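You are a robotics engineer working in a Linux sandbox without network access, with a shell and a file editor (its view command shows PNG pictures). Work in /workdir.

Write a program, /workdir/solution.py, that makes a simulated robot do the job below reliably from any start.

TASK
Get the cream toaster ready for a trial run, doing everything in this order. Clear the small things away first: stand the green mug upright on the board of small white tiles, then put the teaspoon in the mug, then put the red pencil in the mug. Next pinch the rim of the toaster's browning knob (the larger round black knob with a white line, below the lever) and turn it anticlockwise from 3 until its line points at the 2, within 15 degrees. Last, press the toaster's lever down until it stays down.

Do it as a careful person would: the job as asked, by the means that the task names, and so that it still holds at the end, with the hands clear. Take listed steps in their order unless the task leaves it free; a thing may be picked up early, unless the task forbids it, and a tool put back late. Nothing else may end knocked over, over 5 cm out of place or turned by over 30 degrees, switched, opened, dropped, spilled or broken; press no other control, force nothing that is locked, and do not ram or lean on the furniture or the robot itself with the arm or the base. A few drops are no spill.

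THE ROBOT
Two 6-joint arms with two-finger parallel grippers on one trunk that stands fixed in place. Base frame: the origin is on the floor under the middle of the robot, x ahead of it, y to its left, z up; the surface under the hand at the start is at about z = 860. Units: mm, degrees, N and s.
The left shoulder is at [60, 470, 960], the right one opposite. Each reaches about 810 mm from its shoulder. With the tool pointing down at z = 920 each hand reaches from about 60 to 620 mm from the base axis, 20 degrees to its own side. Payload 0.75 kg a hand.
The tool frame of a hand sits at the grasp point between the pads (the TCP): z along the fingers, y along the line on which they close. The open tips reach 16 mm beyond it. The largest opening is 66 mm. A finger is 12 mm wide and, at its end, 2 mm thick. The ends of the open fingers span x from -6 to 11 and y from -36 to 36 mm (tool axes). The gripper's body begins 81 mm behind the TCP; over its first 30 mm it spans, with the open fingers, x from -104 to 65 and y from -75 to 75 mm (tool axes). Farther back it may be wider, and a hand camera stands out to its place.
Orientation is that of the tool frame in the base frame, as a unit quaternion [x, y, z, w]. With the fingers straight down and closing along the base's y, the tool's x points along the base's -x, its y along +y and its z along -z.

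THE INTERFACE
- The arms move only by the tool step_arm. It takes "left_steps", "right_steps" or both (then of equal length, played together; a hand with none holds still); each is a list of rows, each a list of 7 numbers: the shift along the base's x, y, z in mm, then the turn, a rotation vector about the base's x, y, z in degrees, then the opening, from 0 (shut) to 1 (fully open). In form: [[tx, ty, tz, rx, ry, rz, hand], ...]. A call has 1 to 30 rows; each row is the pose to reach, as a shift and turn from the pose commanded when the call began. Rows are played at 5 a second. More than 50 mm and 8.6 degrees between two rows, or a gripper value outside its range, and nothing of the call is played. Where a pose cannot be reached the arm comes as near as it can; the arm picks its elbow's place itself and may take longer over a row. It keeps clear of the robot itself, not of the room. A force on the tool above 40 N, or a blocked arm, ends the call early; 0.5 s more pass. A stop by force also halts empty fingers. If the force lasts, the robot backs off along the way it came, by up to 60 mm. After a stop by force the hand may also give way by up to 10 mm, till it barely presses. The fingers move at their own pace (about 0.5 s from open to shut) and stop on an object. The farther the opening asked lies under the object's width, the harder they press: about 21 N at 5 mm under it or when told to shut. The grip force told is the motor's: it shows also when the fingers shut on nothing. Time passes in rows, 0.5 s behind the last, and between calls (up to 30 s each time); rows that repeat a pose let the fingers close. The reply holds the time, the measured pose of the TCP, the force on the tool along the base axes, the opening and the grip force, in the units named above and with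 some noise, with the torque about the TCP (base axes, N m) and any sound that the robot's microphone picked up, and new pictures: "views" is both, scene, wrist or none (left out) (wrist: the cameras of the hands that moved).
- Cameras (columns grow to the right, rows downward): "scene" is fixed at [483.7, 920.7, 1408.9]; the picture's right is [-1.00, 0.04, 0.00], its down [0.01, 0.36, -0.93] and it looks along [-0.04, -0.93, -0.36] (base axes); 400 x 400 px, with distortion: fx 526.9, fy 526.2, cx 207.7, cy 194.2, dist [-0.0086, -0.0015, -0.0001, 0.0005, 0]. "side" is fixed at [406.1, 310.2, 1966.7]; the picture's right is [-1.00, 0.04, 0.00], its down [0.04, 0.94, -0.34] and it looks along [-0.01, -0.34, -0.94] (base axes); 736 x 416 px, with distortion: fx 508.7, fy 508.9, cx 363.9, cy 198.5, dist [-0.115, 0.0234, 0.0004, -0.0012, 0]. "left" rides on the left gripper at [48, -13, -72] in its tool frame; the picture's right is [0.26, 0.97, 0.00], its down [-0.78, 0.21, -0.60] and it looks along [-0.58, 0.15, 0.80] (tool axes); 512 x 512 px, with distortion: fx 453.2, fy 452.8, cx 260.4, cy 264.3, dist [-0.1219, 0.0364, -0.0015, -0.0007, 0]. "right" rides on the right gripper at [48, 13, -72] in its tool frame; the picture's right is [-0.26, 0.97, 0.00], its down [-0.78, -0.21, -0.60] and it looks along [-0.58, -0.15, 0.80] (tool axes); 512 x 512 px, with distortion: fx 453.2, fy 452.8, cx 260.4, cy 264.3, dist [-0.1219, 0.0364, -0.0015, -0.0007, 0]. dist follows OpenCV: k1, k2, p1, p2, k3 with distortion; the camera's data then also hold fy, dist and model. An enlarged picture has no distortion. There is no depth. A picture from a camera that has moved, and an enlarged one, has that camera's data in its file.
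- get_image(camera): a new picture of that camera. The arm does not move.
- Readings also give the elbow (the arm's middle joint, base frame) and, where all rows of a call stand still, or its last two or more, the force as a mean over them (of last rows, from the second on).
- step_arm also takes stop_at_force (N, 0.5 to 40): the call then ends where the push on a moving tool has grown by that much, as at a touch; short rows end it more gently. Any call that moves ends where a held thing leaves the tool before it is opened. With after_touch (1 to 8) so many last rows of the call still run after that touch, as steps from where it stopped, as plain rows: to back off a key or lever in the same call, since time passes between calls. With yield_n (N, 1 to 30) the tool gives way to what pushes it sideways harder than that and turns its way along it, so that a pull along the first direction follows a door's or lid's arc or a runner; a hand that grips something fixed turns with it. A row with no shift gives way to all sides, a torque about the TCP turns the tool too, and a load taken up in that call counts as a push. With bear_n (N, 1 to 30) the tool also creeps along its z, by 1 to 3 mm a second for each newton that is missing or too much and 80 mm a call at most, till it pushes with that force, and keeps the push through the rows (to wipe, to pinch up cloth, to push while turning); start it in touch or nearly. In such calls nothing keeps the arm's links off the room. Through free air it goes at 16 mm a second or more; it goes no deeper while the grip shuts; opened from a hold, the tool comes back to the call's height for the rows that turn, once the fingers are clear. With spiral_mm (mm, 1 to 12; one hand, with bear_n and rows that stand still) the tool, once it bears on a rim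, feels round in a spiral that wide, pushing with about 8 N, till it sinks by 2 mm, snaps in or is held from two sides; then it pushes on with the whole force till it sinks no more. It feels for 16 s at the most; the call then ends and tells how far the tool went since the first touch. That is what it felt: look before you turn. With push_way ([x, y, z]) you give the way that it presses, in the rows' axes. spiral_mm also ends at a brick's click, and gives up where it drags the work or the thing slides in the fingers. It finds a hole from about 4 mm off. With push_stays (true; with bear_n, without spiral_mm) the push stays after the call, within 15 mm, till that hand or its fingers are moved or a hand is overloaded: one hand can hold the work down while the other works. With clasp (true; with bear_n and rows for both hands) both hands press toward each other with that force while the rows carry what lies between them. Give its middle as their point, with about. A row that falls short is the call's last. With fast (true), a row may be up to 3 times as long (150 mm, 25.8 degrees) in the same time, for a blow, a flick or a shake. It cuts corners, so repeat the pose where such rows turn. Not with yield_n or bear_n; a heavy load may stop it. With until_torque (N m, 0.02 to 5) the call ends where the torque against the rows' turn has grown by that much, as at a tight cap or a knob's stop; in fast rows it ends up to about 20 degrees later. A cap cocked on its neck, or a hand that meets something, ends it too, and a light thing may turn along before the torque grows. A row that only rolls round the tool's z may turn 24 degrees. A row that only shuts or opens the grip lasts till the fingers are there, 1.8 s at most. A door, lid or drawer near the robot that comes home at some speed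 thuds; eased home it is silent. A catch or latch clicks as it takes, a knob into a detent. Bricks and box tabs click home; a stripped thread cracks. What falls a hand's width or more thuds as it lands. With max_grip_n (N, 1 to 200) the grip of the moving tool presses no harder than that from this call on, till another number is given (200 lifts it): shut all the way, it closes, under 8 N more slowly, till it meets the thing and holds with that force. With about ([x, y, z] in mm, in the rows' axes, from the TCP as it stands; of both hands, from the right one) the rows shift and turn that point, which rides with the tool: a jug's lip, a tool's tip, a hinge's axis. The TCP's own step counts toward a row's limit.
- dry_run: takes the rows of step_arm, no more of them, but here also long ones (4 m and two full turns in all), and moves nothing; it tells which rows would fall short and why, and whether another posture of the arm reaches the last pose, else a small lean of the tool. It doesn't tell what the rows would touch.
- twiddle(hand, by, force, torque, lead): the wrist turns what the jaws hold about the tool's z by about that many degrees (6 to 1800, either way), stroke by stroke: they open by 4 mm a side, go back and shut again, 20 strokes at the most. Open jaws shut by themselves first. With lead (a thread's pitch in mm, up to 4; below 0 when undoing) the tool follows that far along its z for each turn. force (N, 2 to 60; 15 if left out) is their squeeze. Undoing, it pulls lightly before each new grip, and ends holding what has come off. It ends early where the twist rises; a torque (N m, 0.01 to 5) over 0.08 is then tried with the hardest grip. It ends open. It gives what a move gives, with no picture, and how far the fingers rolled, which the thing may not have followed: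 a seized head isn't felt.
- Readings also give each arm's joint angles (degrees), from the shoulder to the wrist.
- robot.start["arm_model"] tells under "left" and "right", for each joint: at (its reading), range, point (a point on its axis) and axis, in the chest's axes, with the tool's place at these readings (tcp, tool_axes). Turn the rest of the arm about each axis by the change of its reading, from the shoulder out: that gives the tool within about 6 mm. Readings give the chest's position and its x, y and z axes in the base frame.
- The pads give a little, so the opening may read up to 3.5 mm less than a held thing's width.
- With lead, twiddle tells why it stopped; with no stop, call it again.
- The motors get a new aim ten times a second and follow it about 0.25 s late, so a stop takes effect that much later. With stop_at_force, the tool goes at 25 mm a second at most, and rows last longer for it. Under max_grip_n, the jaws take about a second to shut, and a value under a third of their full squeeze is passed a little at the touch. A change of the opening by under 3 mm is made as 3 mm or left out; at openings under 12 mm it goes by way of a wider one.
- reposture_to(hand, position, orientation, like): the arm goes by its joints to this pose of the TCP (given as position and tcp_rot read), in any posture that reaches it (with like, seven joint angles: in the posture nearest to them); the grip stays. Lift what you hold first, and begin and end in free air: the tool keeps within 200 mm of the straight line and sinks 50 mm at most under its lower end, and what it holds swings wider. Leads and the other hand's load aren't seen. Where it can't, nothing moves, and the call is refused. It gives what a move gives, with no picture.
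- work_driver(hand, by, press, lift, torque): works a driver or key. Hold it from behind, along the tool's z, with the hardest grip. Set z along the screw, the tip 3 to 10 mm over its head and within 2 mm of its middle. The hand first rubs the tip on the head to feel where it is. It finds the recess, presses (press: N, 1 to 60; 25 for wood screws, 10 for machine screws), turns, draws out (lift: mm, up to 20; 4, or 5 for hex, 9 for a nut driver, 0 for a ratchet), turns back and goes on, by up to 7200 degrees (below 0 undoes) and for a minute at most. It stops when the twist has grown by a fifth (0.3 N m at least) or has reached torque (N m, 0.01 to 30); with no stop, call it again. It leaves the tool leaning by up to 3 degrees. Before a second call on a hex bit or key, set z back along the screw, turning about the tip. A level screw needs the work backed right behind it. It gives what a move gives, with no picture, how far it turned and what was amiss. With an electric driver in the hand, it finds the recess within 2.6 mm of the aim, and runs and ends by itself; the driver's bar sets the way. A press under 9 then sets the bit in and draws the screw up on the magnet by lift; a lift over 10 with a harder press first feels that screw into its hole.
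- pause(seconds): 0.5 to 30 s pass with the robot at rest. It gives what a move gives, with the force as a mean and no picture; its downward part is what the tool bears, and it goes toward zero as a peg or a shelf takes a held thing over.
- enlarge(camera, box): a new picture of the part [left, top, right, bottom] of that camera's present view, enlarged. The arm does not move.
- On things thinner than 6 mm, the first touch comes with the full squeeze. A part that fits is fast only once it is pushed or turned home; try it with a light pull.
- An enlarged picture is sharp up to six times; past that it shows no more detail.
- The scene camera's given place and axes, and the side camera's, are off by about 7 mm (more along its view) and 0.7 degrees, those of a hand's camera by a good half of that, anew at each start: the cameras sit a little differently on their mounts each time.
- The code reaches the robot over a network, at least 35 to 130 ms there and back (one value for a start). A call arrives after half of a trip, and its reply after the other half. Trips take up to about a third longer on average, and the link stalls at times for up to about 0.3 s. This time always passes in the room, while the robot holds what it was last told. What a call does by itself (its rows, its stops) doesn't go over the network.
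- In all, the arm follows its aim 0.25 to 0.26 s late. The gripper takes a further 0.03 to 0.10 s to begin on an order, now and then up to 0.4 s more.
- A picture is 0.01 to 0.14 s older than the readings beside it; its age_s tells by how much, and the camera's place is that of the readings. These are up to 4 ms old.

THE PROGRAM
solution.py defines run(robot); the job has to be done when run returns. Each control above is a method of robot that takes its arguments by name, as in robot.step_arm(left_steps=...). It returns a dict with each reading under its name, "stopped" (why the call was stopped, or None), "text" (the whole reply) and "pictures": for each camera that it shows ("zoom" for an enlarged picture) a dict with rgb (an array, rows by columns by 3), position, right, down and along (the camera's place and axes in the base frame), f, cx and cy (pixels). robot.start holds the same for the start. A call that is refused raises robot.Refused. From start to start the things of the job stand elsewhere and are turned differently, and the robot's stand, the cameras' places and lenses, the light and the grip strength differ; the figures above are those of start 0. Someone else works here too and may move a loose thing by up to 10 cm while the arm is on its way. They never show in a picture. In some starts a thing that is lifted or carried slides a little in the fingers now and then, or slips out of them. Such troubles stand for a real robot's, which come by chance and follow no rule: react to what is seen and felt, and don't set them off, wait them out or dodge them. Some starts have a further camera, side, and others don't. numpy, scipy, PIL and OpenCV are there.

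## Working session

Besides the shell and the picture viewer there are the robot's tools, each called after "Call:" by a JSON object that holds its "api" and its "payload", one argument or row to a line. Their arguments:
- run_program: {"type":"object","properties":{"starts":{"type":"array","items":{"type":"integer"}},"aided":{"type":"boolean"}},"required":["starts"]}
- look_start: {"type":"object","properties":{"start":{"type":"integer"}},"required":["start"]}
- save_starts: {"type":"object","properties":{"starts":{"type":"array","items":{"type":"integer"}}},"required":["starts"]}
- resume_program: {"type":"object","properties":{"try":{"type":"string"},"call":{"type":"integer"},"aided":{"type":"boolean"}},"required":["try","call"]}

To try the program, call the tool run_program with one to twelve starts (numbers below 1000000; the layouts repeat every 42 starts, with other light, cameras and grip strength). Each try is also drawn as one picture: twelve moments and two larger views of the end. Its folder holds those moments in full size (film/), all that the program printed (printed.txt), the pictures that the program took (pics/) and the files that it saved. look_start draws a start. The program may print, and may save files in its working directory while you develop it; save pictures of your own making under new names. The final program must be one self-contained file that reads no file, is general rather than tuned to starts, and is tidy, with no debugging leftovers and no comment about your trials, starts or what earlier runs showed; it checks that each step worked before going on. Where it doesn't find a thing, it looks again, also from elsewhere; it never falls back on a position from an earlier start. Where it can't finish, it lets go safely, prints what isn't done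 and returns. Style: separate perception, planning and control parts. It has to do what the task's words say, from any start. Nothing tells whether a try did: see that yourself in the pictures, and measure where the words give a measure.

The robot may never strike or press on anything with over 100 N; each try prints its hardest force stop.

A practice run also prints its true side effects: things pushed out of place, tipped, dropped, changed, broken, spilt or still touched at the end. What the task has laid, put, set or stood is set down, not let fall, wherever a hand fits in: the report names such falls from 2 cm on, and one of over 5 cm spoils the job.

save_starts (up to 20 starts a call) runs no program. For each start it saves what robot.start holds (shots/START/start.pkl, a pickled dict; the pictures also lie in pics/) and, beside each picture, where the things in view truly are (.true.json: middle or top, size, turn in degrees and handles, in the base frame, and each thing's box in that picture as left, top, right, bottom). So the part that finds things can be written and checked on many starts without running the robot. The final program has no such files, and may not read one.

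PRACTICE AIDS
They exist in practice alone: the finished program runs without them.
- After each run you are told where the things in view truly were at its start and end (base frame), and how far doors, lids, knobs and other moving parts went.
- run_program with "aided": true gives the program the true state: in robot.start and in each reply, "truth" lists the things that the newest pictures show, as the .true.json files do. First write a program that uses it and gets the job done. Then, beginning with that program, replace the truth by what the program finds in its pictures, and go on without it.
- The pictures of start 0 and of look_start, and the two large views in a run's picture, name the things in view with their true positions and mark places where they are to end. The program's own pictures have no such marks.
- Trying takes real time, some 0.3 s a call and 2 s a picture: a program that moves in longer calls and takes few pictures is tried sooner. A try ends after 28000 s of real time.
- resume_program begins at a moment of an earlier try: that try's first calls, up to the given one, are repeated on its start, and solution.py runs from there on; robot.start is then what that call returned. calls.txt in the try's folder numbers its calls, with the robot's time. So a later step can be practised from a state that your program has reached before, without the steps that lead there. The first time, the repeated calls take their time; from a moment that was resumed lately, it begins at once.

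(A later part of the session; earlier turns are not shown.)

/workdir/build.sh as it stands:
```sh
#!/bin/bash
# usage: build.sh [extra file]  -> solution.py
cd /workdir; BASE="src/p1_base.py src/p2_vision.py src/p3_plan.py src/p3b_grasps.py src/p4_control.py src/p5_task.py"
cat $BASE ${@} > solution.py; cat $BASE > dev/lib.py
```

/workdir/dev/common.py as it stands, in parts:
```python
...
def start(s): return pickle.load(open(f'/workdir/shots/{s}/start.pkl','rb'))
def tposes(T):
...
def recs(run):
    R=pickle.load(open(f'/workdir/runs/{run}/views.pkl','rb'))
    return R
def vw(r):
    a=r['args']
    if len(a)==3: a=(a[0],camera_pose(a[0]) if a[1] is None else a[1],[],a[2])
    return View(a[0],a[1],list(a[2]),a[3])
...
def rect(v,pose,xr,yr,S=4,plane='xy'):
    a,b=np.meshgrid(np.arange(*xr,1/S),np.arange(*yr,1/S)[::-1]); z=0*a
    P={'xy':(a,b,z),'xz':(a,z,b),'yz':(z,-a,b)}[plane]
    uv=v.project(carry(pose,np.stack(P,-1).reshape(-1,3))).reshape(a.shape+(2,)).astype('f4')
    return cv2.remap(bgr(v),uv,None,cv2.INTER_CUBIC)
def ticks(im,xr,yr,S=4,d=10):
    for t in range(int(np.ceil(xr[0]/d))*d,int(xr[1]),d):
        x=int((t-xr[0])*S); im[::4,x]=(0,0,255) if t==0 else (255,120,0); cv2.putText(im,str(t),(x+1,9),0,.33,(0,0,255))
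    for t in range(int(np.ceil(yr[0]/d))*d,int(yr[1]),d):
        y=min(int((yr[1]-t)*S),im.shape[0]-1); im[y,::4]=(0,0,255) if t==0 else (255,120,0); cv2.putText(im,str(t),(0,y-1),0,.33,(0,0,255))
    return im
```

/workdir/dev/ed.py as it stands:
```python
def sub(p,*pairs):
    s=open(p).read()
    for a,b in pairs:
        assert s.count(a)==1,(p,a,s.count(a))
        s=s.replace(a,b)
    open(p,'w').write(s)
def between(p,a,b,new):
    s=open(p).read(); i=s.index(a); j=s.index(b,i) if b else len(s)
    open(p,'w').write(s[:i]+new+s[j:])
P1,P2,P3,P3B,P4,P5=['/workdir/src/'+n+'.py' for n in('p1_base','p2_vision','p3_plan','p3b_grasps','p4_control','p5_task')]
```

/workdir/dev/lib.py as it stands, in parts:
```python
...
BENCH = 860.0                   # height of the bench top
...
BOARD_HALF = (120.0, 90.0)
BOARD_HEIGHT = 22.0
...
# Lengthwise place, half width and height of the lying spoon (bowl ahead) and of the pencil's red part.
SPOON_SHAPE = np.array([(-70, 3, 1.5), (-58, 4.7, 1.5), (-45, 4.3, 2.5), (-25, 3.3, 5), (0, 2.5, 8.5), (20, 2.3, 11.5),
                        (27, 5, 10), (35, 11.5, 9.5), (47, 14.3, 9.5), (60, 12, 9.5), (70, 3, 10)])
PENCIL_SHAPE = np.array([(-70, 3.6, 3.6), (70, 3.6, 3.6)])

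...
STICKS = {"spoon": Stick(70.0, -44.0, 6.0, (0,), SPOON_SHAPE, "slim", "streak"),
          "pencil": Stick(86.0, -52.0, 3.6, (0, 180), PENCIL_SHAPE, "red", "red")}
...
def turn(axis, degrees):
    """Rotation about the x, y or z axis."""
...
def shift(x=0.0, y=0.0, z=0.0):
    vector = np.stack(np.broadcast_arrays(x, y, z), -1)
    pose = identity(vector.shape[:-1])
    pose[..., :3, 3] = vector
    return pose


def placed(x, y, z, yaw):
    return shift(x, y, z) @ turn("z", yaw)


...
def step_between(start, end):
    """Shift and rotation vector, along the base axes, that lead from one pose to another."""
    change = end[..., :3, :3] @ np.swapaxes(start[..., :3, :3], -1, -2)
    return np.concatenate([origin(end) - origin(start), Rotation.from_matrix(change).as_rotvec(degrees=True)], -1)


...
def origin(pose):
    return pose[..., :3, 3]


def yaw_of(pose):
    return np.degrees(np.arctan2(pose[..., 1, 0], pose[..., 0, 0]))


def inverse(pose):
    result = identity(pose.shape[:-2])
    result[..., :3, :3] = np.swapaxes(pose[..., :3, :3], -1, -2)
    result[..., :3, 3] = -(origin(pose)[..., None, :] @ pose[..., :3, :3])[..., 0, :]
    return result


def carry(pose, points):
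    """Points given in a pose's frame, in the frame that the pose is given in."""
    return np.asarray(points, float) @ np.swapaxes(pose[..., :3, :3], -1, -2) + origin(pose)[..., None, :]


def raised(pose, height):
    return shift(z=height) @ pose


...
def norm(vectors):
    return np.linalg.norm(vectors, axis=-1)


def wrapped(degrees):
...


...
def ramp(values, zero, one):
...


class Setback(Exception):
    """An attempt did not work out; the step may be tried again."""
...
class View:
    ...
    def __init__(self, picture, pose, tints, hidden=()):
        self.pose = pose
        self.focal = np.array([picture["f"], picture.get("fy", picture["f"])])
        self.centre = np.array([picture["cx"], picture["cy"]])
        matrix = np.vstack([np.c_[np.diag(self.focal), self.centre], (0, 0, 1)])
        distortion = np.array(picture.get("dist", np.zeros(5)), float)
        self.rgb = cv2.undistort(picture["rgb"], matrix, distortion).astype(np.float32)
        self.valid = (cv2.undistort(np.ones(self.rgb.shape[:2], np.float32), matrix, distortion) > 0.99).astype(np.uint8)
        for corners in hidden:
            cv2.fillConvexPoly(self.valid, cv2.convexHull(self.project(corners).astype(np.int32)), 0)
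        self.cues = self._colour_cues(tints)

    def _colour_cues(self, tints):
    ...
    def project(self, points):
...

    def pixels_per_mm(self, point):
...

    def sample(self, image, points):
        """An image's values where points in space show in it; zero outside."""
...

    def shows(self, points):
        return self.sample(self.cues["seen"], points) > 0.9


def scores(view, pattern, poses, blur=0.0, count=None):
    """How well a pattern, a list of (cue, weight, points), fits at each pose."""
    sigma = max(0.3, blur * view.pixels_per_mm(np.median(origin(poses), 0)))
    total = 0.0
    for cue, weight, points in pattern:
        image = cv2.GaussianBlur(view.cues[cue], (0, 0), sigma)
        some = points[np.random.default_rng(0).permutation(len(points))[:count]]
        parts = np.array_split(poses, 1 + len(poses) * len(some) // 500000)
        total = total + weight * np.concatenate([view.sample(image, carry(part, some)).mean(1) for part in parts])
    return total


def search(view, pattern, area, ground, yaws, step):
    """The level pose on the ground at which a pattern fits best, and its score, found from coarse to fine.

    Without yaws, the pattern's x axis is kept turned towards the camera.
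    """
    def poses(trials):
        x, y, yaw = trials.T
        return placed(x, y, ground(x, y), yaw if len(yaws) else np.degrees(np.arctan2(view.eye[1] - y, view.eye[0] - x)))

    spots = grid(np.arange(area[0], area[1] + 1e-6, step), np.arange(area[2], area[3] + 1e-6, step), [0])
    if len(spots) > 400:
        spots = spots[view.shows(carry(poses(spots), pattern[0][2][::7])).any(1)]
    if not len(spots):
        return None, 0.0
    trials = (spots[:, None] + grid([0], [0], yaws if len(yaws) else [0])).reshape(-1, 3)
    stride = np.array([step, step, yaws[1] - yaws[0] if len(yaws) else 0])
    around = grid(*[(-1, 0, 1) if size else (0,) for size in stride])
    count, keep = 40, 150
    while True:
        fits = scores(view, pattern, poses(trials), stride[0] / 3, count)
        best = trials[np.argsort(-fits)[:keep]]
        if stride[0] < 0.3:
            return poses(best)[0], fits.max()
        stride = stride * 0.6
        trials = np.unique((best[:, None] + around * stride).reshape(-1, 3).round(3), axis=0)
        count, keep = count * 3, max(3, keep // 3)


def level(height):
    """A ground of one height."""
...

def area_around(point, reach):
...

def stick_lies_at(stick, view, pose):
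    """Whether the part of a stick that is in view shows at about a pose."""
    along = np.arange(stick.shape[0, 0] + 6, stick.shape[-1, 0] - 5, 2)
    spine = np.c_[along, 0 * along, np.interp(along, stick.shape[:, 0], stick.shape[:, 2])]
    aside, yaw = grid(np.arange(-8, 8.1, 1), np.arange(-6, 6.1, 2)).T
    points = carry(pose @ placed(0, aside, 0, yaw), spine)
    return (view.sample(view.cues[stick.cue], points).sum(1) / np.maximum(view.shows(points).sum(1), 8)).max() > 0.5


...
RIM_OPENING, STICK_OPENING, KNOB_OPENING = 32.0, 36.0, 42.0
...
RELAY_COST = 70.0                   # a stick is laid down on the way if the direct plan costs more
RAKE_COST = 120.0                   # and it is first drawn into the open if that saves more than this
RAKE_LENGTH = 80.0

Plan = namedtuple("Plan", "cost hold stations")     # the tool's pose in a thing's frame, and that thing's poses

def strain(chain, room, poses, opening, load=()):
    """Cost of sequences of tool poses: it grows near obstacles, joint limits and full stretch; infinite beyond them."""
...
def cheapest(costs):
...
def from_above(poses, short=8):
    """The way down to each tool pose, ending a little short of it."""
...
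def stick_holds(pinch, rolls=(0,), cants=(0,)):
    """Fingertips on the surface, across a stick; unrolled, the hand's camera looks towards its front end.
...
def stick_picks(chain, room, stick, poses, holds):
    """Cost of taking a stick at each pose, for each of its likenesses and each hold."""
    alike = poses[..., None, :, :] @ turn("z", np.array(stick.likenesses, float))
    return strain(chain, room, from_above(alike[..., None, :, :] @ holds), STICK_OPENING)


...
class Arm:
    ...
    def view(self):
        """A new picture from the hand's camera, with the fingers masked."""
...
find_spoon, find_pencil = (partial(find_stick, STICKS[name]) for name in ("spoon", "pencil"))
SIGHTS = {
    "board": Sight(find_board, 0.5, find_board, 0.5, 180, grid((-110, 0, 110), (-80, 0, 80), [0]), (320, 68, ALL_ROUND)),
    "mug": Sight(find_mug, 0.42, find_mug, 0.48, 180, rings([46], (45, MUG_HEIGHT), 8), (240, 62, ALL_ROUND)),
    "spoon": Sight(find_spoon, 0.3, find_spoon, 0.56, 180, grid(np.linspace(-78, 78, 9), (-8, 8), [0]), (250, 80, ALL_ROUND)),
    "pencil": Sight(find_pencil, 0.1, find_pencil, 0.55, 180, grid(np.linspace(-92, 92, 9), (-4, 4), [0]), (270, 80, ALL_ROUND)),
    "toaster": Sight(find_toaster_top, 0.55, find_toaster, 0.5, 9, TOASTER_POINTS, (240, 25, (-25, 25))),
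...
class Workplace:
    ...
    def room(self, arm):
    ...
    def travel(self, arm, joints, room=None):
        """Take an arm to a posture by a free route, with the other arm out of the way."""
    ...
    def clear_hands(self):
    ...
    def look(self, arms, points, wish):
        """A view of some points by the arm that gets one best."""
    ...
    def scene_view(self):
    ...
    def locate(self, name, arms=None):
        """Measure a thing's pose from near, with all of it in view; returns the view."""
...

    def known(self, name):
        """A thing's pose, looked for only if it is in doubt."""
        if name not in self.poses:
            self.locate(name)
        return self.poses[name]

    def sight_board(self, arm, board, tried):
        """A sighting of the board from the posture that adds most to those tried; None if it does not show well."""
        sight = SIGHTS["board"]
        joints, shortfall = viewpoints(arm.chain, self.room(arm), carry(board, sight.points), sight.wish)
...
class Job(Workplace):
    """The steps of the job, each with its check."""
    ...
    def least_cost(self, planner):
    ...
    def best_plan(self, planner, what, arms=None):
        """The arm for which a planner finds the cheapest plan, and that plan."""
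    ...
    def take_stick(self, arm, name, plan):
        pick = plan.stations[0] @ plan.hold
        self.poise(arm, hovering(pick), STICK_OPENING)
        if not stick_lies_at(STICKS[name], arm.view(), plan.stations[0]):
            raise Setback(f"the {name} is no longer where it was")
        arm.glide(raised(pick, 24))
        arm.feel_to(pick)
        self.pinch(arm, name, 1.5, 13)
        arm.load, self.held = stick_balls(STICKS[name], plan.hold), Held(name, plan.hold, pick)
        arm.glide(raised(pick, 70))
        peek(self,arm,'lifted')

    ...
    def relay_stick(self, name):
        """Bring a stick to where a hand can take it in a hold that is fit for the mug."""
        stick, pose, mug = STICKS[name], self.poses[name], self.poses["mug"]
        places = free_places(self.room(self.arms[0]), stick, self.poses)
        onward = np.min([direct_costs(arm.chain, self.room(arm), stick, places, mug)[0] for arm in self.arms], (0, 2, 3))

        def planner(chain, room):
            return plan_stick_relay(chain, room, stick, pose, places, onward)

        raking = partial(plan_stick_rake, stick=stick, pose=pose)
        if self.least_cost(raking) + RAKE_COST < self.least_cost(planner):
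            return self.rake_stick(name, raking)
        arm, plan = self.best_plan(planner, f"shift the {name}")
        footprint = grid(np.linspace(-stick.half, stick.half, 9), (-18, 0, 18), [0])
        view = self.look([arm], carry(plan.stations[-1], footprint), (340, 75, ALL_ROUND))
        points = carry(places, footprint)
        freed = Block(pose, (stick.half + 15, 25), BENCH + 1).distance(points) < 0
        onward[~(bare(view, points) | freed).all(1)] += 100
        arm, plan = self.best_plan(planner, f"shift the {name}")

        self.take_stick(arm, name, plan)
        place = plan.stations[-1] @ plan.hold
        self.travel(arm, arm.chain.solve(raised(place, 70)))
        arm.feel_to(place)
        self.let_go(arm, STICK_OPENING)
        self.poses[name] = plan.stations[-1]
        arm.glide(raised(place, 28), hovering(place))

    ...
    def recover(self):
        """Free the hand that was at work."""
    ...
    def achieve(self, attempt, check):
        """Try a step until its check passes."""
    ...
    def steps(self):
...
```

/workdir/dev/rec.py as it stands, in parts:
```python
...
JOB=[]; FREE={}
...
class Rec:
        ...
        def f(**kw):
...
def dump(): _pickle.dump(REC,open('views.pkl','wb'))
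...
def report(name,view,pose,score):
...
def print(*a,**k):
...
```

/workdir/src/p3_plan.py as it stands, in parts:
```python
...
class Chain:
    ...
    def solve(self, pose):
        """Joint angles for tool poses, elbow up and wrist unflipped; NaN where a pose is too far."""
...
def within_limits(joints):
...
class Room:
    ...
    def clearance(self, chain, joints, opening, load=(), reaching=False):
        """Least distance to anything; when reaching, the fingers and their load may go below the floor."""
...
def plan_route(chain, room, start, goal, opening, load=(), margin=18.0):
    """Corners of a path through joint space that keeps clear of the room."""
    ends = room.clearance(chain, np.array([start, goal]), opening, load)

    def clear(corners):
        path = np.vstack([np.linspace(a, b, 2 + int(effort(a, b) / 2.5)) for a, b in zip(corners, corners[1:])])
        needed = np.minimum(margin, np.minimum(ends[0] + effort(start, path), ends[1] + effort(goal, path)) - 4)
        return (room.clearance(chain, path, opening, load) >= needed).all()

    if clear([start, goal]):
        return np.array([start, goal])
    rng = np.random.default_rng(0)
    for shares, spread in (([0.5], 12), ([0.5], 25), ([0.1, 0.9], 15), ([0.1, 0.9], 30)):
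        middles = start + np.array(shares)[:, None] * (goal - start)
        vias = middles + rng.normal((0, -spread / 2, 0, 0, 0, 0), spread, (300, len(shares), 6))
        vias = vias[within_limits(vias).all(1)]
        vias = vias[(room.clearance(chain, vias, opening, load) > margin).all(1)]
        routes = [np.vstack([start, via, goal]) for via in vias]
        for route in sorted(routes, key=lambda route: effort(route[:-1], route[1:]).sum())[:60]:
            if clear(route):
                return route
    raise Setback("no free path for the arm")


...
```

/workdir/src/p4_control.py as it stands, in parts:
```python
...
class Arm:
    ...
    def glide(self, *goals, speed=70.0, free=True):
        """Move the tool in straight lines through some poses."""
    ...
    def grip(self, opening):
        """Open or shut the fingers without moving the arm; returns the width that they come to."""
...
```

```bash
cd /workdir; for s in 10 13 29; do sed -n '/standing/,$p' runs/028_start$s/log.txt | grep -v -E "feel|eased" | cut -c1-250 | tail -22; done; cd dev; cat > t43.py <<'E'
from common import *
def cases():
    for s in (10,13,29):
        for i,r in enumerate(recs(f'028_start{s}')):
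            if r.get('test'): yield s,i,r
if __name__=='__main__':
    ims=[rect(vw(r),r['true']@shift(0,0,5),(-110,110),(-40,40),2) for s,i,r in cases()]
    cv2.imwrite('/workdir/v/a.png',np.vstack([np.hstack(ims[k:k+3]) for k in range(0,len(ims)//3*3,3)]))
E
python t43.py
```

```text
   see hint spoon v0s 0.24 d1228 el27 [232.3 -55.2   0.  122.5]
   see hint spoon v15s 0.38 d1140 el30 [  2.9  95.7   0.  115.2]
   see spoon v16l 0.64 d377 el67 [-0.1 -1.3  0.  -0.1]
  plan take left 6 tilt 0 lean 0 [58. 29. 83. -0. 67. 22.]
  width 6.6
spoon {'name': 'teaspoon', 'centre': [370.0, 373.0, 890.0], 'size': [140.0, 29.0, 14.0], 'yaw': -114.0, 'tilt': 13, 'foot_top_z': [879.0, 900.0], 'handles': [[378.0, 390.0, 889.0]], 'n': 80} [70.4 50.8  0. ]
 view 20
 view 21
 view 22
  plan take left 26 tilt 20 lean 0 [   2.    8.  114.   20.   67. -122.]
SB the spoon is no longer where it was
spoon {'name': 'teaspoon', 'centre': [370.0, 373.0, 890.0], 'size': [140.0, 29.0, 14.0], 'yaw': -114.0, 'tilt': 13, 'foot_top_z': [879.0, 900.0], 'handles': [[378.0, 390.0, 889.0]], 'n': 95} [70.4 50.8  0. ]
 view 26
 view 27
 view 28
  plan take left 26 tilt 20 lean 0 [   2.    8.  114.   20.   67. -122.]
SB the spoon is no longer where it was
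spoon {'name': 'teaspoon', 'centre': [370.0, 373.0, 890.0], 'size': [140.0, 29.0, 14.0], 'yaw': -114.0, 'tilt': 13, 'foot_top_z': [879.0, 900.0], 'handles': [[378.0, 390.0, 889.0]], 'n': 111} [70.4 50.8  0. ]
 view 32
 view 33
 view 34
end 118 227.0
   see mug v14l 0.70 d307 el67 [-0.1  6.9  0.  -0.8]
   see hint spoon v0s 0.62 d1007 el35 [0.6 6.3 0.  2.1]
   see spoon v15l 0.85 d252 el78 [1.8 4.6 0.  0.5]
  plan take left 16 tilt 10 lean 0 [53. 46. 54. 10. 80. 86.]
  width 6.6
spoon {'name': 'teaspoon', 'centre': [312.0, 305.0, 890.0], 'size': [140.0, 29.0, 14.0], 'yaw': 66.0, 'tilt': 5, 'foot_top_z': [881.0, 898.0], 'handles': [[305.0, 287.0, 889.0]], 'n': 81} [67.  62.9  0. ]
 view 19
 view 20
 view 21
  plan take left 42 tilt 22 lean 0 [ 52.  -2. 127. -26.  59. 135.]
SB the spoon is no longer where it was
spoon {'name': 'teaspoon', 'centre': [312.0, 305.0, 890.0], 'size': [140.0, 29.0, 14.0], 'yaw': 66.0, 'tilt': 5, 'foot_top_z': [881.0, 898.0], 'handles': [[305.0, 287.0, 889.0]], 'n': 98} [67.  62.9  0. ]
 view 25
 view 26
 view 27
  plan take left 42 tilt 22 lean 0 [ 52.  -2. 127. -26.  59. 135.]
SB the spoon is no longer where it was
spoon {'name': 'teaspoon', 'centre': [312.0, 305.0, 890.0], 'size': [140.0, 29.0, 14.0], 'yaw': 66.0, 'tilt': 5, 'foot_top_z': [881.0, 898.0], 'handles': [[305.0, 287.0, 889.0]], 'n': 113} [67.  62.9  0. ]
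 view 31
 view 32
 view 33
end 120 246.4
   see mug v14l 0.80 d309 el64 [1.6 0.6 0.  2.4]
   see hint spoon v0s 0.39 d968 el37 [ 5.7 -3.5  0.   1.1]
   see spoon v15l 0.87 d252 el82 [ 4.6 -2.4  0.   0.1]
  plan take left 7 tilt 10 lean 0 [  49.   32.   80.   -7.   60. -140.]
  width 6.5
spoon {'name': 'teaspoon', 'centre': [494.0, 285.0, 881.0], 'size': [140.0, 29.0, 14.0], 'yaw': 20.0, 'tilt': 16, 'foot_top_z': [854.0, 908.0], 'handles': [[476.0, 278.0, 886.0]], 'n': 82} [-119.8   52.1    0. ]
 view 19
 view 20
 view 21
  plan take left 29 tilt 10 lean 0 [  22.   29.   80.    7.   78. -139.]
SB the spoon is no longer where it was
spoon {'name': 'teaspoon', 'centre': [494.0, 285.0, 881.0], 'size': [140.0, 29.0, 14.0], 'yaw': 20.0, 'tilt': 16, 'foot_top_z': [854.0, 908.0], 'handles': [[476.0, 278.0, 886.0]], 'n': 100} [-119.8   52.1    0. ]
 view 25
 view 26
 view 27
  plan take left 29 tilt 10 lean 0 [  22.   29.   80.    7.   78. -139.]
SB the spoon is no longer where it was
spoon {'name': 'teaspoon', 'centre': [494.0, 285.0, 881.0], 'size': [140.0, 29.0, 14.0], 'yaw': 20.0, 'tilt': 16, 'foot_top_z': [854.0, 908.0], 'handles': [[476.0, 278.0, 886.0]], 'n': 116} [-119.8   52.1    0. ]
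 view 31
 view 32
 view 33
end 123 256.6
```

View /workdir/v/a.png

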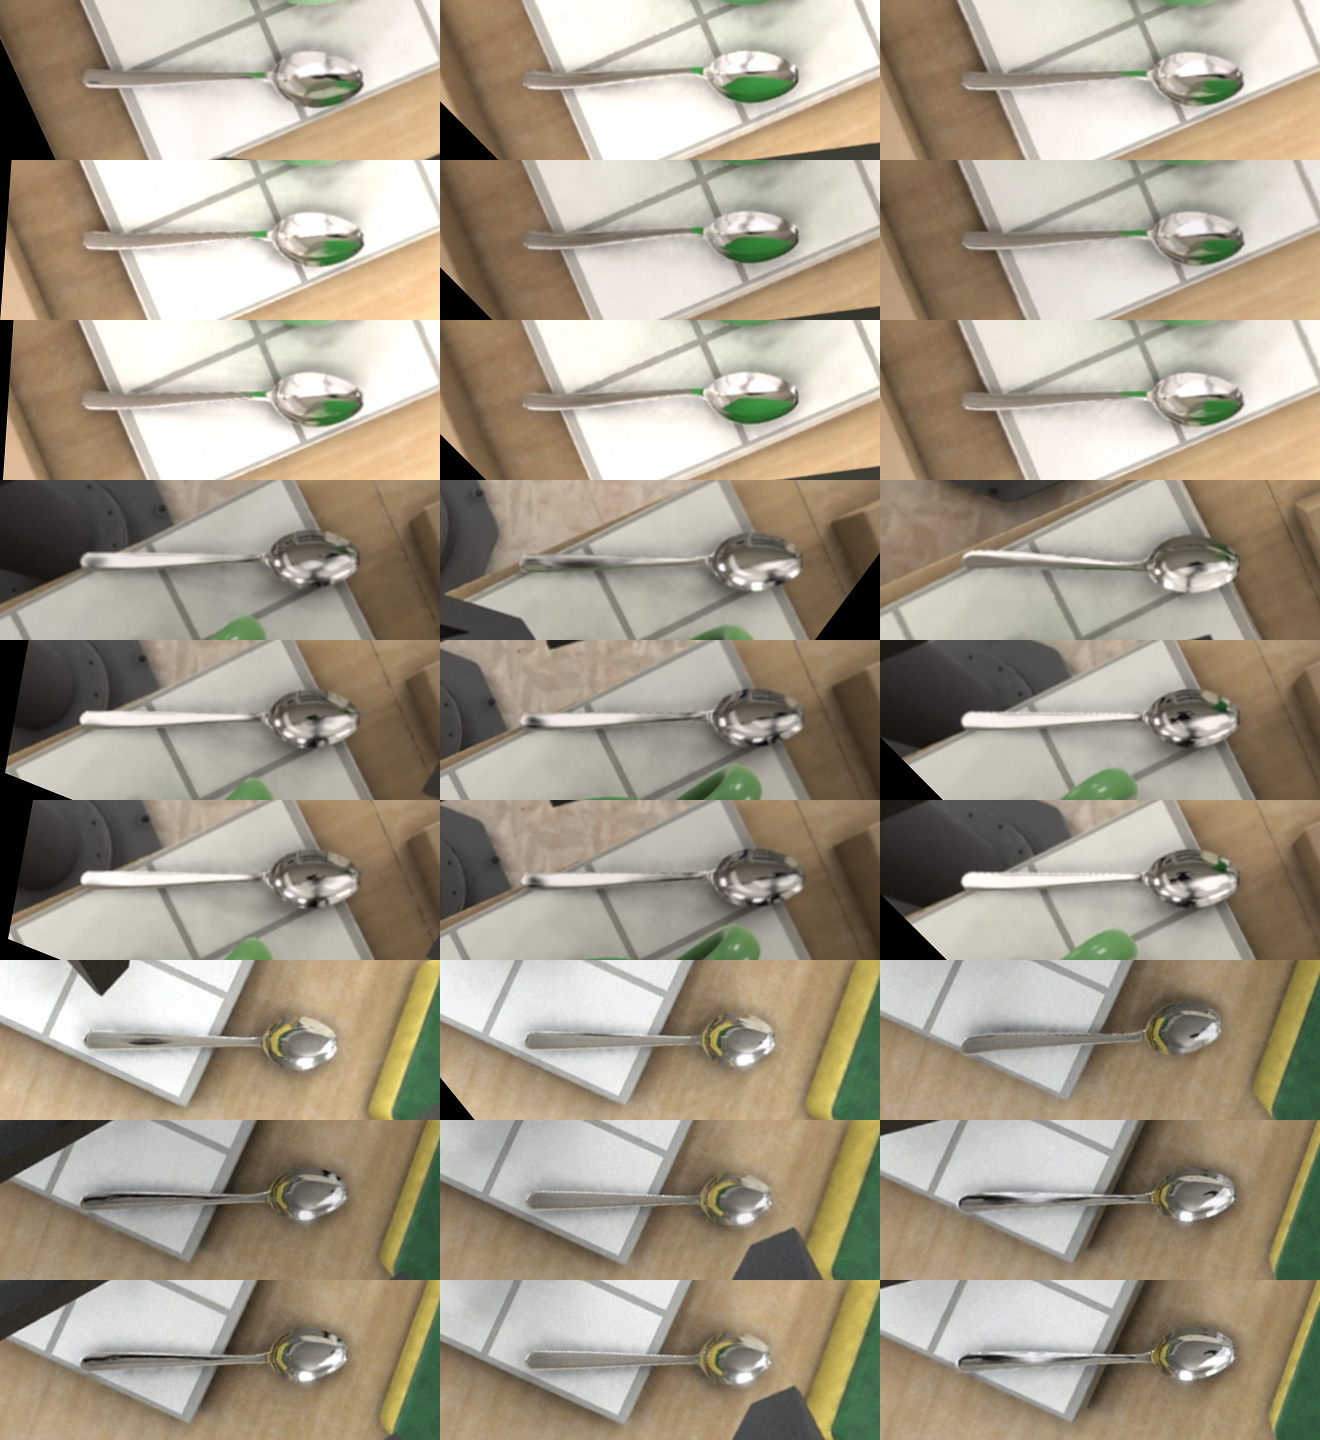

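```bash
cd /workdir/dev; cat > t44.py <<'E'
from common import *
import lib,os
from t43 import cases
def field(v,lo=0.02,hi=0.06,s=0.8):
    L=np.log(cv2.GaussianBlur(v.rgb,(0,0),s)+12)
    g=(cv2.Sobel(L,-1,1,0)+1j*cv2.Sobel(L,-1,0,1))/8
    d=(g**2).mean(-1); m=np.abs(d)
    d=d/(m+1e-9)*ramp(np.sqrt(m),lo,hi)*cv2.erode(v.valid,np.ones((5,5),np.uint8))
    return np.dstack([d.real,d.imag]).astype('f4')
def sc(view,pattern,poses,blur=0.0,count=None):
    sigma = max(0.3, blur * view.pixels_per_mm(np.median(origin(poses), 0)))
    im=cv2.GaussianBlur(view.F,(0,0),sigma); a,b=np.ascontiguousarray(im[...,0]),np.ascontiguousarray(im[...,1]); total=0
    for _,w,pts,tips in pattern:
        k=np.random.default_rng(0).permutation(len(pts))[:count]; out=[]
        for part in np.array_split(poses,1+len(poses)*len(k)//500000):
            P=carry(part,pts[k]); t=view.project(carry(part,tips[k]))-view.project(P); t=(t[...,0]+1j*t[...,1])**2; t/=np.abs(t)+1e-9
            out.append(-(view.sample(a,P)*t.real+view.sample(b,P)*t.imag).mean(1))
        total=total+w*np.concatenate(out)
    return total
S=SPOON_SHAPE
def side(x,sg,grow=0): return np.c_[x,sg*(np.interp(x,S[:,0],S[:,1])+grow),np.interp(x,S[:,0],S[:,2])]
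def part(x): return np.vstack([side(x,1),side(x,-1)]),np.vstack([side(x+1,1),side(x+1,-1)])
def pat(wb=0.5,we=0.3):
    return [('e',1-wb,*part(np.arange(-68,22,2.))),('e',wb,*part(np.arange(24,69,1.))),('e',-we,*part(np.arange(-90,-74,2.)))]
def gr(board):
    def ground(x,y):
        local = carry(inverse(board), np.c_[x, y, 0 * x])
        return BENCH + BOARD_HEIGHT * (np.abs(local[:, :2]) < BOARD_HALF).all(1)
    return ground
def fe(v,area,ground,p=None,**k):
    v.F=field(v,**k); old=lib.scores; lib.scores=sc
    try: return search(v,p or pat(),area,ground,np.arange(0,360,7.5),8)
    finally: lib.scores=old
if __name__=='__main__':
    ims=[]
    for s,i,r in cases():
        if i>28: continue
        v=vw(r); T=r['true']; t=time.time(); p,q=fe(v,area_around(origin(T),140),gr(r['known']['board']))
        p2,q2=find_spoon(v,area_around(origin(T),140),gr(r['known']['board']))
        print(s,i,'%.2f'%q,origin(p)-origin(T),round(wrapped(yaw_of(p)-yaw_of(T))),'  slim %.2f'%q2,'%.1fs'%(time.time()-t))
    R=recs('026_start73'); P=tposes(R[40]['truth']); sp=P['spoon'].copy(); sp[2,3]=882
    for i in (30,33,56,69,92,58,36):
        p,q=fe(vw(R[i]),area_around(origin(sp),140),gr(P['board'])); print(73,i,'%.2f'%q,origin(p)-origin(sp),round(wrapped(yaw_of(p)-yaw_of(sp))))
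E
python t44.py
```

```text
10 20 0.54 [1.3 0.2 0. ] -1   slim 0.31 1.7s
10 21 0.54 [1.9 0.8 0. ] 0   slim 0.25 2.3s
10 22 0.58 [1.1 0.2 0. ] -1   slim 0.25 2.7s
10 26 0.56 [0.7 0.4 0. ] -1   slim 0.38 2.5s
10 27 0.53 [1.7 0.6 0. ] -1   slim 0.24 1.9s
10 28 0.57 [ 1.1 -0.1  0. ] -1   slim 0.25 2.0s
13 19 0.63 [-0.4 -1.3  0. ] 0   slim 0.15 2.2s
13 20 0.51 [ 0.8 -2.3  0. ] 0   slim 0.28 2.2s
13 21 0.71 [ 0.6 -2.   0. ] 0   slim 0.20 2.2s
13 25 0.58 [-131.3  130.3  -22. ] -153   slim 0.16 2.0s
13 26 0.53 [-0.4 -0.8  0. ] 0   slim 0.30 2.3s
13 27 0.71 [-1.2 -2.5  0. ] -1   slim 0.48 2.8s
29 19 0.53 [  2.1   0.3 -22. ] -2   slim 0.31 2.0s
29 20 0.50 [  0.3  -1.5 -22. ] 0   slim 0.28 2.1s
29 21 0.52 [-51.  -20.2   0. ] -177   slim 0.32 2.2s
29 25 0.48 [-7.1 -1.5  0. ] 4   slim 0.26 2.1s
29 26 0.37 [-78.4 -35.1 -22. ] 164   slim 0.26 2.3s
29 27 0.53 [  9.2  61.3 -22. ] -105   slim 0.36 2.1s
73 30 0.46 [-86.1  80.7   0. ] 147
73 33 0.50 [3.3 0.1 0. ] -3
73 56 0.71 [ 5.1 -0.5  0. ] 0
73 69 0.51 [4.5 0.8 0. ] -1
73 92 0.57 [ 4.7 -1.5  0. ] 0
73 58 0.45 [4.2 2.5 0. ] -2
73 36 0.50 [ 6.8 -5.3  0. ] -1
```

```bash
cd /workdir/dev; cat > t45.py <<'E'
from t44 import *
acc=[];
data=[]
for n in sorted(glob.glob('/workdir/runs/02[356]_*')):
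    n=os.path.basename(n)
    for i,r in enumerate(recs(n)):
        T=r['truth']
        if 'side' not in r or 'teaspoon' not in T or not('locate' in r['by'] and 'move_stick' in r['by']) or T['teaspoon']['centre'][2]>872: continue
        v=vw(r); P=tposes(T)
        if v.shows(carry(P['spoon'],SIGHTS['spoon'].points)).mean()<0.9 or norm(v.eye-origin(P['spoon']))>300: continue
        p,s=find_spoon(v,area_around(origin(P['spoon']),20),level(BENCH))
        if s<0.5: continue
        F=field(v); mag=norm(F).astype('f4')
        L=np.log(cv2.GaussianBlur(v.rgb,(0,0),0.6)+12); g=np.sqrt((cv2.Sobel(L,-1,1,0)**2+cv2.Sobel(L,-1,0,1)**2).mean(-1))/8
        x,y=np.meshgrid(np.arange(-85,85,.125),np.arange(22,-22,-.125)); pts=np.stack([x,y,np.interp(x,S[:,0],S[:,2])],-1)
        acc.append(v.sample(np.minimum(g,0.12)/0.12,carry(p,pts.reshape(-1,3)).reshape(pts.shape)))
        data.append((n,i))
print(len(acc)); im=cv2.cvtColor((np.mean(acc,0)*255).astype('u1'),cv2.COLOR_GRAY2BGR)
for sg in(1,-1): cv2.polylines(im,[np.int32(np.c_[(S[:,0]+85)*8,(22-sg*S[:,1])*8])],False,(0,0,255))
cv2.imwrite('/workdir/v/a.png',ticks(im,(-85,85),(-22,22),8)); pickle.dump(data,open('near.pkl','wb'))
E
python t45.py
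```

```text
49
```

View /workdir/v/a.png

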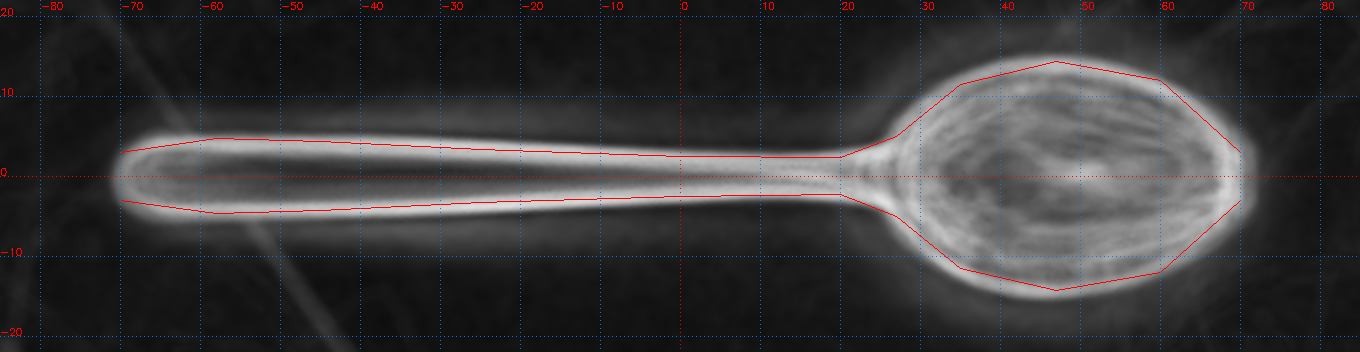

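```bash
cd /workdir/dev; cat > t46.py <<'E'
import t44
from t44 import *
t44.S=S=np.array([(-70,2.2,1.5),(-66,4.4,1.5),(-58,4.6,1.5),(-45,4.2,2.5),(-25,3.3,5),(0,2.5,8.5),(21,2.3,11.5),(26,4.3,10),(30,8.2,10),(35,11.7,9.5),(41,13.7,9.5),(47,14.2,9.5),(54,13.6,9.5),(60,11.7,9.5),(66,7.6,10),(70,2,10)])
PW=[4]
def sc(view,pattern,poses,blur=0.0,count=None):
    sigma = max(0.3, blur * view.pixels_per_mm(np.median(origin(poses), 0)))
    im=cv2.GaussianBlur(view.F,(0,0),sigma); a,b=np.ascontiguousarray(im[...,0]),np.ascontiguousarray(im[...,1]); total=0
    for _,w,pts,tips in pattern:
        k=np.random.default_rng(0).permutation(len(pts))[:count]; out=[]
        for part in np.array_split(poses,1+len(poses)*len(k)//500000):
            P=carry(part,pts[k]); t=view.project(carry(part,tips[k]))-view.project(P)
            z=view.sample(a,P)+1j*view.sample(b,P)
            d=np.angle(-z)-2*np.arctan2(t[...,1],t[...,0])
            out.append((np.abs(z)*((0.5+0.5*np.cos(d))**PW[0]*1.25-0.25)).mean(1))
        total=total+w*np.concatenate(out)
    return total
t44.sc=sc
def data():
    D=[]
    for s,i,r in cases():
        if i<=28: D.append((f'b{s}:{i}',vw(r),r['true'],gr(r['known']['board'])))
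    R=recs('026_start73'); P=tposes(R[40]['truth']); sp=P['spoon'].copy(); sp[2,3]=882
    D+=[(f'b73:{i}',vw(R[i]),shift(5)@sp,gr(P['board'])) for i in (33,56,69,92)]
    return D
if __name__=='__main__':
  D=data()
  for pw,lo,hi,wb in eval(sys.argv[1]):
    PW[0]=pw; o=[];f=[]
    for n,v,T,g in D:
        p=pat(wb); v.F=field(v,lo,hi)
        old=lib.scores; lib.scores=sc
        pt,qt=search(v,p,area_around(origin(T),4),g,yaw_of(T)+np.arange(-4,5,2.),2)
        def g2(x,y): return g(x,y)+1e4*(np.hypot(x-T[0,3],y-T[1,3])<0)
        pa,qa=search(v,p,area_around(origin(T),140),g,np.arange(0,360,7.5),8)
        # blank the spoon
        m=np.ones(v.F.shape[:2],'u1'); cv2.fillConvexPoly(m,cv2.convexHull(v.project(carry(pt,np.vstack([side(np.arange(22,71.),k,3) for k in(1,-1)]))).astype('i4')),0); v.F=v.F*m[...,None]
        pf,qf=search(v,p,area_around(origin(T),140),g,np.arange(0,360,7.5),8); lib.scores=old
        o.append((qt,norm((origin(pa)-origin(pt))[:2])<6 and abs(wrapped(yaw_of(pa)-yaw_of(T)))<8)); f.append(qf)
    print(pw,lo,hi,wb,'true',(100*np.array([a for a,b in o])).astype(int),'lost',[D[k][0] for k,(a,b) in enumerate(o) if not b],'\n   false',(100*np.array(f)).astype(int),flush=True)
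E
(python t46.py "[(4,.02,.06,.5),(8,.01,.035,.6)]" > o1.txt &  python t46.py "[(4,.01,.035,.5),(8,.02,.06,.6)]" > o2.txt; wait); cat o1.txt o2.txt
```

```text
4 0.02 0.06 0.5 true [53 52 55 51 52 53 62 52 70 60 53 69 53 47 42 50 50 54 46 62 46 55] lost ['b29:27'] 
   false [38 37 35 37 37 35 39 37 41 54 44 52 41 39 33 41 27 43 38 49 39 36]
8 0.01 0.035 0.6 true [52 54 55 51 54 53 54 50 67 54 47 61 46 42 43 50 44 53 42 60 43 48] lost ['b29:20', 'b29:21', 'b73:92'] 
   false [36 37 35 36 36 35 33 37 35 46 36 44 31 31 33 34 28 41 35 41 35 41]
4 0.01 0.035 0.5 true [60 61 63 58 61 62 66 60 75 62 60 71 57 52 51 57 52 61 49 67 50 58] lost ['b29:27', 'b73:92'] 
   false [46 48 44 45 48 44 42 45 43 58 47 55 40 40 42 44 38 55 43 53 44 54]
8 0.02 0.06 0.6 true [47 47 49 45 46 46 51 44 62 50 43 59 44 39 35 44 43 46 40 56 40 46] lost ['b29:21'] 
   false [28 29 26 29 29 27 29 31 31 44 35 43 31 29 27 29 31 34 32 40 31 28]
```

```bash
cd /workdir/dev; cat > e2.py <<'E'
from ed import *
between(P1,'SPOON_SHAPE =','PENCIL_SHAPE','''SPOON_SHAPE = np.array([(-70, 2.2, 1.5), (-66, 4.4, 1.5), (-58, 4.6, 1.5), (-45, 4.2, 2.5), (-25, 3.3, 5), (0, 2.5, 8.5),
                        (21, 2.3, 11.5), (26, 4.3, 10), (30, 8.2, 10), (35, 11.7, 9.5), (41, 13.7, 9.5), (47, 14.2, 9.5),
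                        (54, 13.6, 9.5), (60, 11.7, 9.5), (66, 7.6, 10), (70, 2, 10)])
''')
sub(P2,('''        self.cues = self._colour_cues(tints)
''','''        self.cues = {**self._colour_cues(tints), "edge": self._edges()}

    def _edges(self):
        """Edges as two channels: a vector as long as the edge is clear, at twice the angle of the gradient."""
        light = np.log(cv2.GaussianBlur(self.rgb, (0, 0), 0.8) + 12)
        doubled = ((cv2.Sobel(light, -1, 1, 0) + 1j * cv2.Sobel(light, -1, 0, 1)) ** 2).mean(-1)
        clearness = ramp(np.sqrt(np.abs(doubled)), 0.16, 0.48) * cv2.erode(self.valid, np.ones((5, 5), np.uint8))
        return np.dstack(cv2.polarToCart(clearness.astype(np.float32), np.angle(doubled).astype(np.float32)))
'''),
('''    def shows(self, points):
''','''    def trace(self, edges, strokes):
        """How well edges run along short strokes in space, each given by two successive points."""
        starts, ends = strokes[..., ::2, :], strokes[..., 1::2, :]
        x, y = np.moveaxis(self.project(ends) - self.project(starts), -1, 0)
        edge = self.sample(edges[..., 0], starts) + 1j * self.sample(edges[..., 1], starts)
        return np.abs(edge) * (1.25 * np.sin(np.angle(edge) / 2 - np.arctan2(y, x)) ** 8 - 0.25)

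    def shows(self, points):
'''),
('''    """How well a pattern, a list of (cue, weight, points), fits at each pose."""''','''    """How well a pattern, a list of (cue, weight, points or strokes), fits at each pose."""'''),
('''        some = points[np.random.default_rng(0).permutation(len(points))[:count]]
''','''        some = points[np.random.default_rng(0).permutation(len(points))[:count]].reshape(-1, 3)
        read = view.trace if cue == "edge" else view.sample
'''),
('np.concatenate([view.sample(image, carry(part, some)).mean(1) for part in parts])','np.concatenate([read(image, carry(part, some)).mean(1) for part in parts])'),
('pattern[0][2][::7])).any(1)]','pattern[0][2][::7].reshape(-1, 3))).any(1)]'),
('''def stick_lies_at(''','''def find_spoon_on_tiles(view, board):
    """The spoon by its outline alone, for its colour does not stand out on the board."""
    def strokes(*span):
        along = np.arange(*span)[:, None] + (0.0, 1.0)
        half, height = (np.interp(along, SPOON_SHAPE[:, 0], SPOON_SHAPE[:, column]) for column in (1, 2))
        return np.vstack([np.dstack([along, side * half, height]) for side in (-1, 1)])

    pattern = [("edge", 0.5, strokes(-68, 22, 2)), ("edge", 0.5, strokes(24, 69, 1)), ("edge", -0.3, strokes(-90, -74, 2))]
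    return search(view, pattern, area_around(origin(board), 165), level(board[2, 3]), np.arange(0, 360, 7.5), 8)


def stick_lies_at('''))
sub(P3,('''    ends = room.clearance(chain, np.array([start, goal]), opening, load)
''','''    if np.isnan(goal).any():
        raise Setback("the goal is out of the arm's reach")
    ends = room.clearance(chain, np.array([start, goal]), opening, load)
'''))
sub(P3B,('''RAKE_LENGTH = 80.0
''','''RAKE_LENGTH = 80.0
STICK_LIFT = 70.0
'''),('''    return strain(chain, room, from_above(alike[..., None, :, :] @ holds), STICK_OPENING)
''','''    picks = alike[..., None, :, :] @ holds
    return strain(chain, room, np.concatenate([raised(picks, STICK_LIFT)[..., None, :, :], from_above(picks)], -3), STICK_OPENING)
'''))
sub(P5,('arm.glide(raised(pick, 70))','arm.glide(raised(pick, STICK_LIFT))'),('raised(place, 70)','raised(place, STICK_LIFT)'),
('''    def known(self, name):''','''    def search_tiles(self):
        """The spoon's pose on the tile board, as soon as two views from different sides agree on it."""
        board, sightings = self.known("board"), []
        for azimuth in (0, 120, 240, 60, 180, 300):
            view = self.look(self.arms, carry(board, SIGHTS["board"].points), (300, 72, (azimuth - 50, azimuth + 50)))
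            pose, score = find_spoon_on_tiles(view, board)
            report('tiles spoon',view,pose,score)
            if score > 0.38:
                if any(norm(step_between(earlier, pose)) < 14 for earlier in sightings):
                    return pose
                sightings.append(pose)
        raise Setback("the spoon was not found")

    def locate_stick(self, name):
        try:
            self.locate(name)
        except Setback:
            if name != "spoon":
                raise
            self.poses[name] = self.search_tiles()

    def on_bench(self, name):
        return self.poses[name][2, 3] < BENCH + BOARD_HEIGHT / 2

    def known(self, name):'''),
('''        if not stick_lies_at(''','''        if self.on_bench(name) and not stick_lies_at('''),
('''        self.locate(name)
        for _ in range(2):
            if self.least_cost(planner) > RELAY_COST:
                self.relay_stick(name)
                self.locate(name)
''','''        self.locate_stick(name)
        for _ in range(2):
            if not self.on_bench(name) or self.least_cost(planner) > RELAY_COST:
                self.relay_stick(name)
                self.locate_stick(name)
'''))
E
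python e2.py; cd ..
cat > dev/x12.py <<'E'
def run(robot):
    robot=Rec(robot); job=Job(robot); JOB.append(job)
    rng=np.random.default_rng(int(abs(robot.start['left_position'][0])*100)+1)
    try:
        for what,attempt,check in job.steps()[:3]:
            print('==',what,robot.n,robot.t)
            if not job.achieve(attempt,check): print('FAILED'); return
        for name in ('spoon','pencil'):
            S=STICKS[name]; job.locate(name)
            try:
                pose=job.poses[name]
                def planner(chain,room):
                    holds,awk=stick_holds(-25,(0,180),(-20,-10,0,10,20))
                    c,l,h=cheapest(stick_picks(chain,room,S,pose,holds)+awk); return Plan(c,holds[h],[pose])
                arm,plan=job.best_plan(planner,'take',[job.arms[0]] if planner(job.arms[0].chain,job.room(job.arms[0])).cost<80 else None)
                job.take_stick(arm,name,plan)
                for _ in range(2000):
                    g=job.poses['board']@placed(rng.uniform(-90,90),rng.uniform(-65,65),rng.uniform(45,80),rng.uniform(0,360))@turn('y',rng.uniform(0,30))
                    q=arm.chain.solve(g@plan.hold)
                    if g[0,3]>370 and within_limits(q) and job.room(arm).clearance(arm.chain,q,36,arm.load)>6: break
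                else: raise Setback('no place')
                job.travel(arm,q); arm.grip(36.0); arm.load=(); job.recover()
            except Setback as x: print('SB',x); job.recover()
            job.scene_view(); print('== dropped',name,TRUTH['teaspoon' if name=='spoon' else name],origin(inverse(job.poses['board'])@tposes()[name]))
            what,attempt,check=job.steps()[3+(name=='pencil')]
            if not job.achieve(attempt,check): print('FAILED'); break
        job.clear_hands(); print('end',robot.n,robot.t)
    finally: dump()
E
./build.sh dev/rec.py dev/x12.py; cd dev; cat > t47.py <<'E'
from t46 import *
for n,v,T,g in data()[::3]:
    b=[r for s,i,r in cases() if f'b{s}:{i}'==n]; B=b[0]['known']['board'] if b else placed(408,181,882,93)
    p,q=find_spoon_on_tiles(v,B); print(n,round(q,2),step_between(T,p))
E
python t47.py
```

```text
b10:20 0.53 [ 1.6  0.2  0.   0.   0.  -0.8]
b10:26 0.51 [ 1.2  1.5  0.   0.   0.  -1.3]
b13:19 0.63 [-0.6 -1.8  0.   0.   0.  -0.5]
b13:25 0.6 [-0.9 -1.2  0.   0.   0.  -0.7]
b29:19 0.41 [   0.9   64.5    0.    -0.    -0.  -117.5]
b29:25 0.45 [-8.7 -2.2  0.   0.   0.   3.5]
b73:33 0.47 [-2.3  0.8  0.   0.   0.  -2.6]
b73:92 0.55 [-0.5 -1.3  0.   0.   0.  -0.5]
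```

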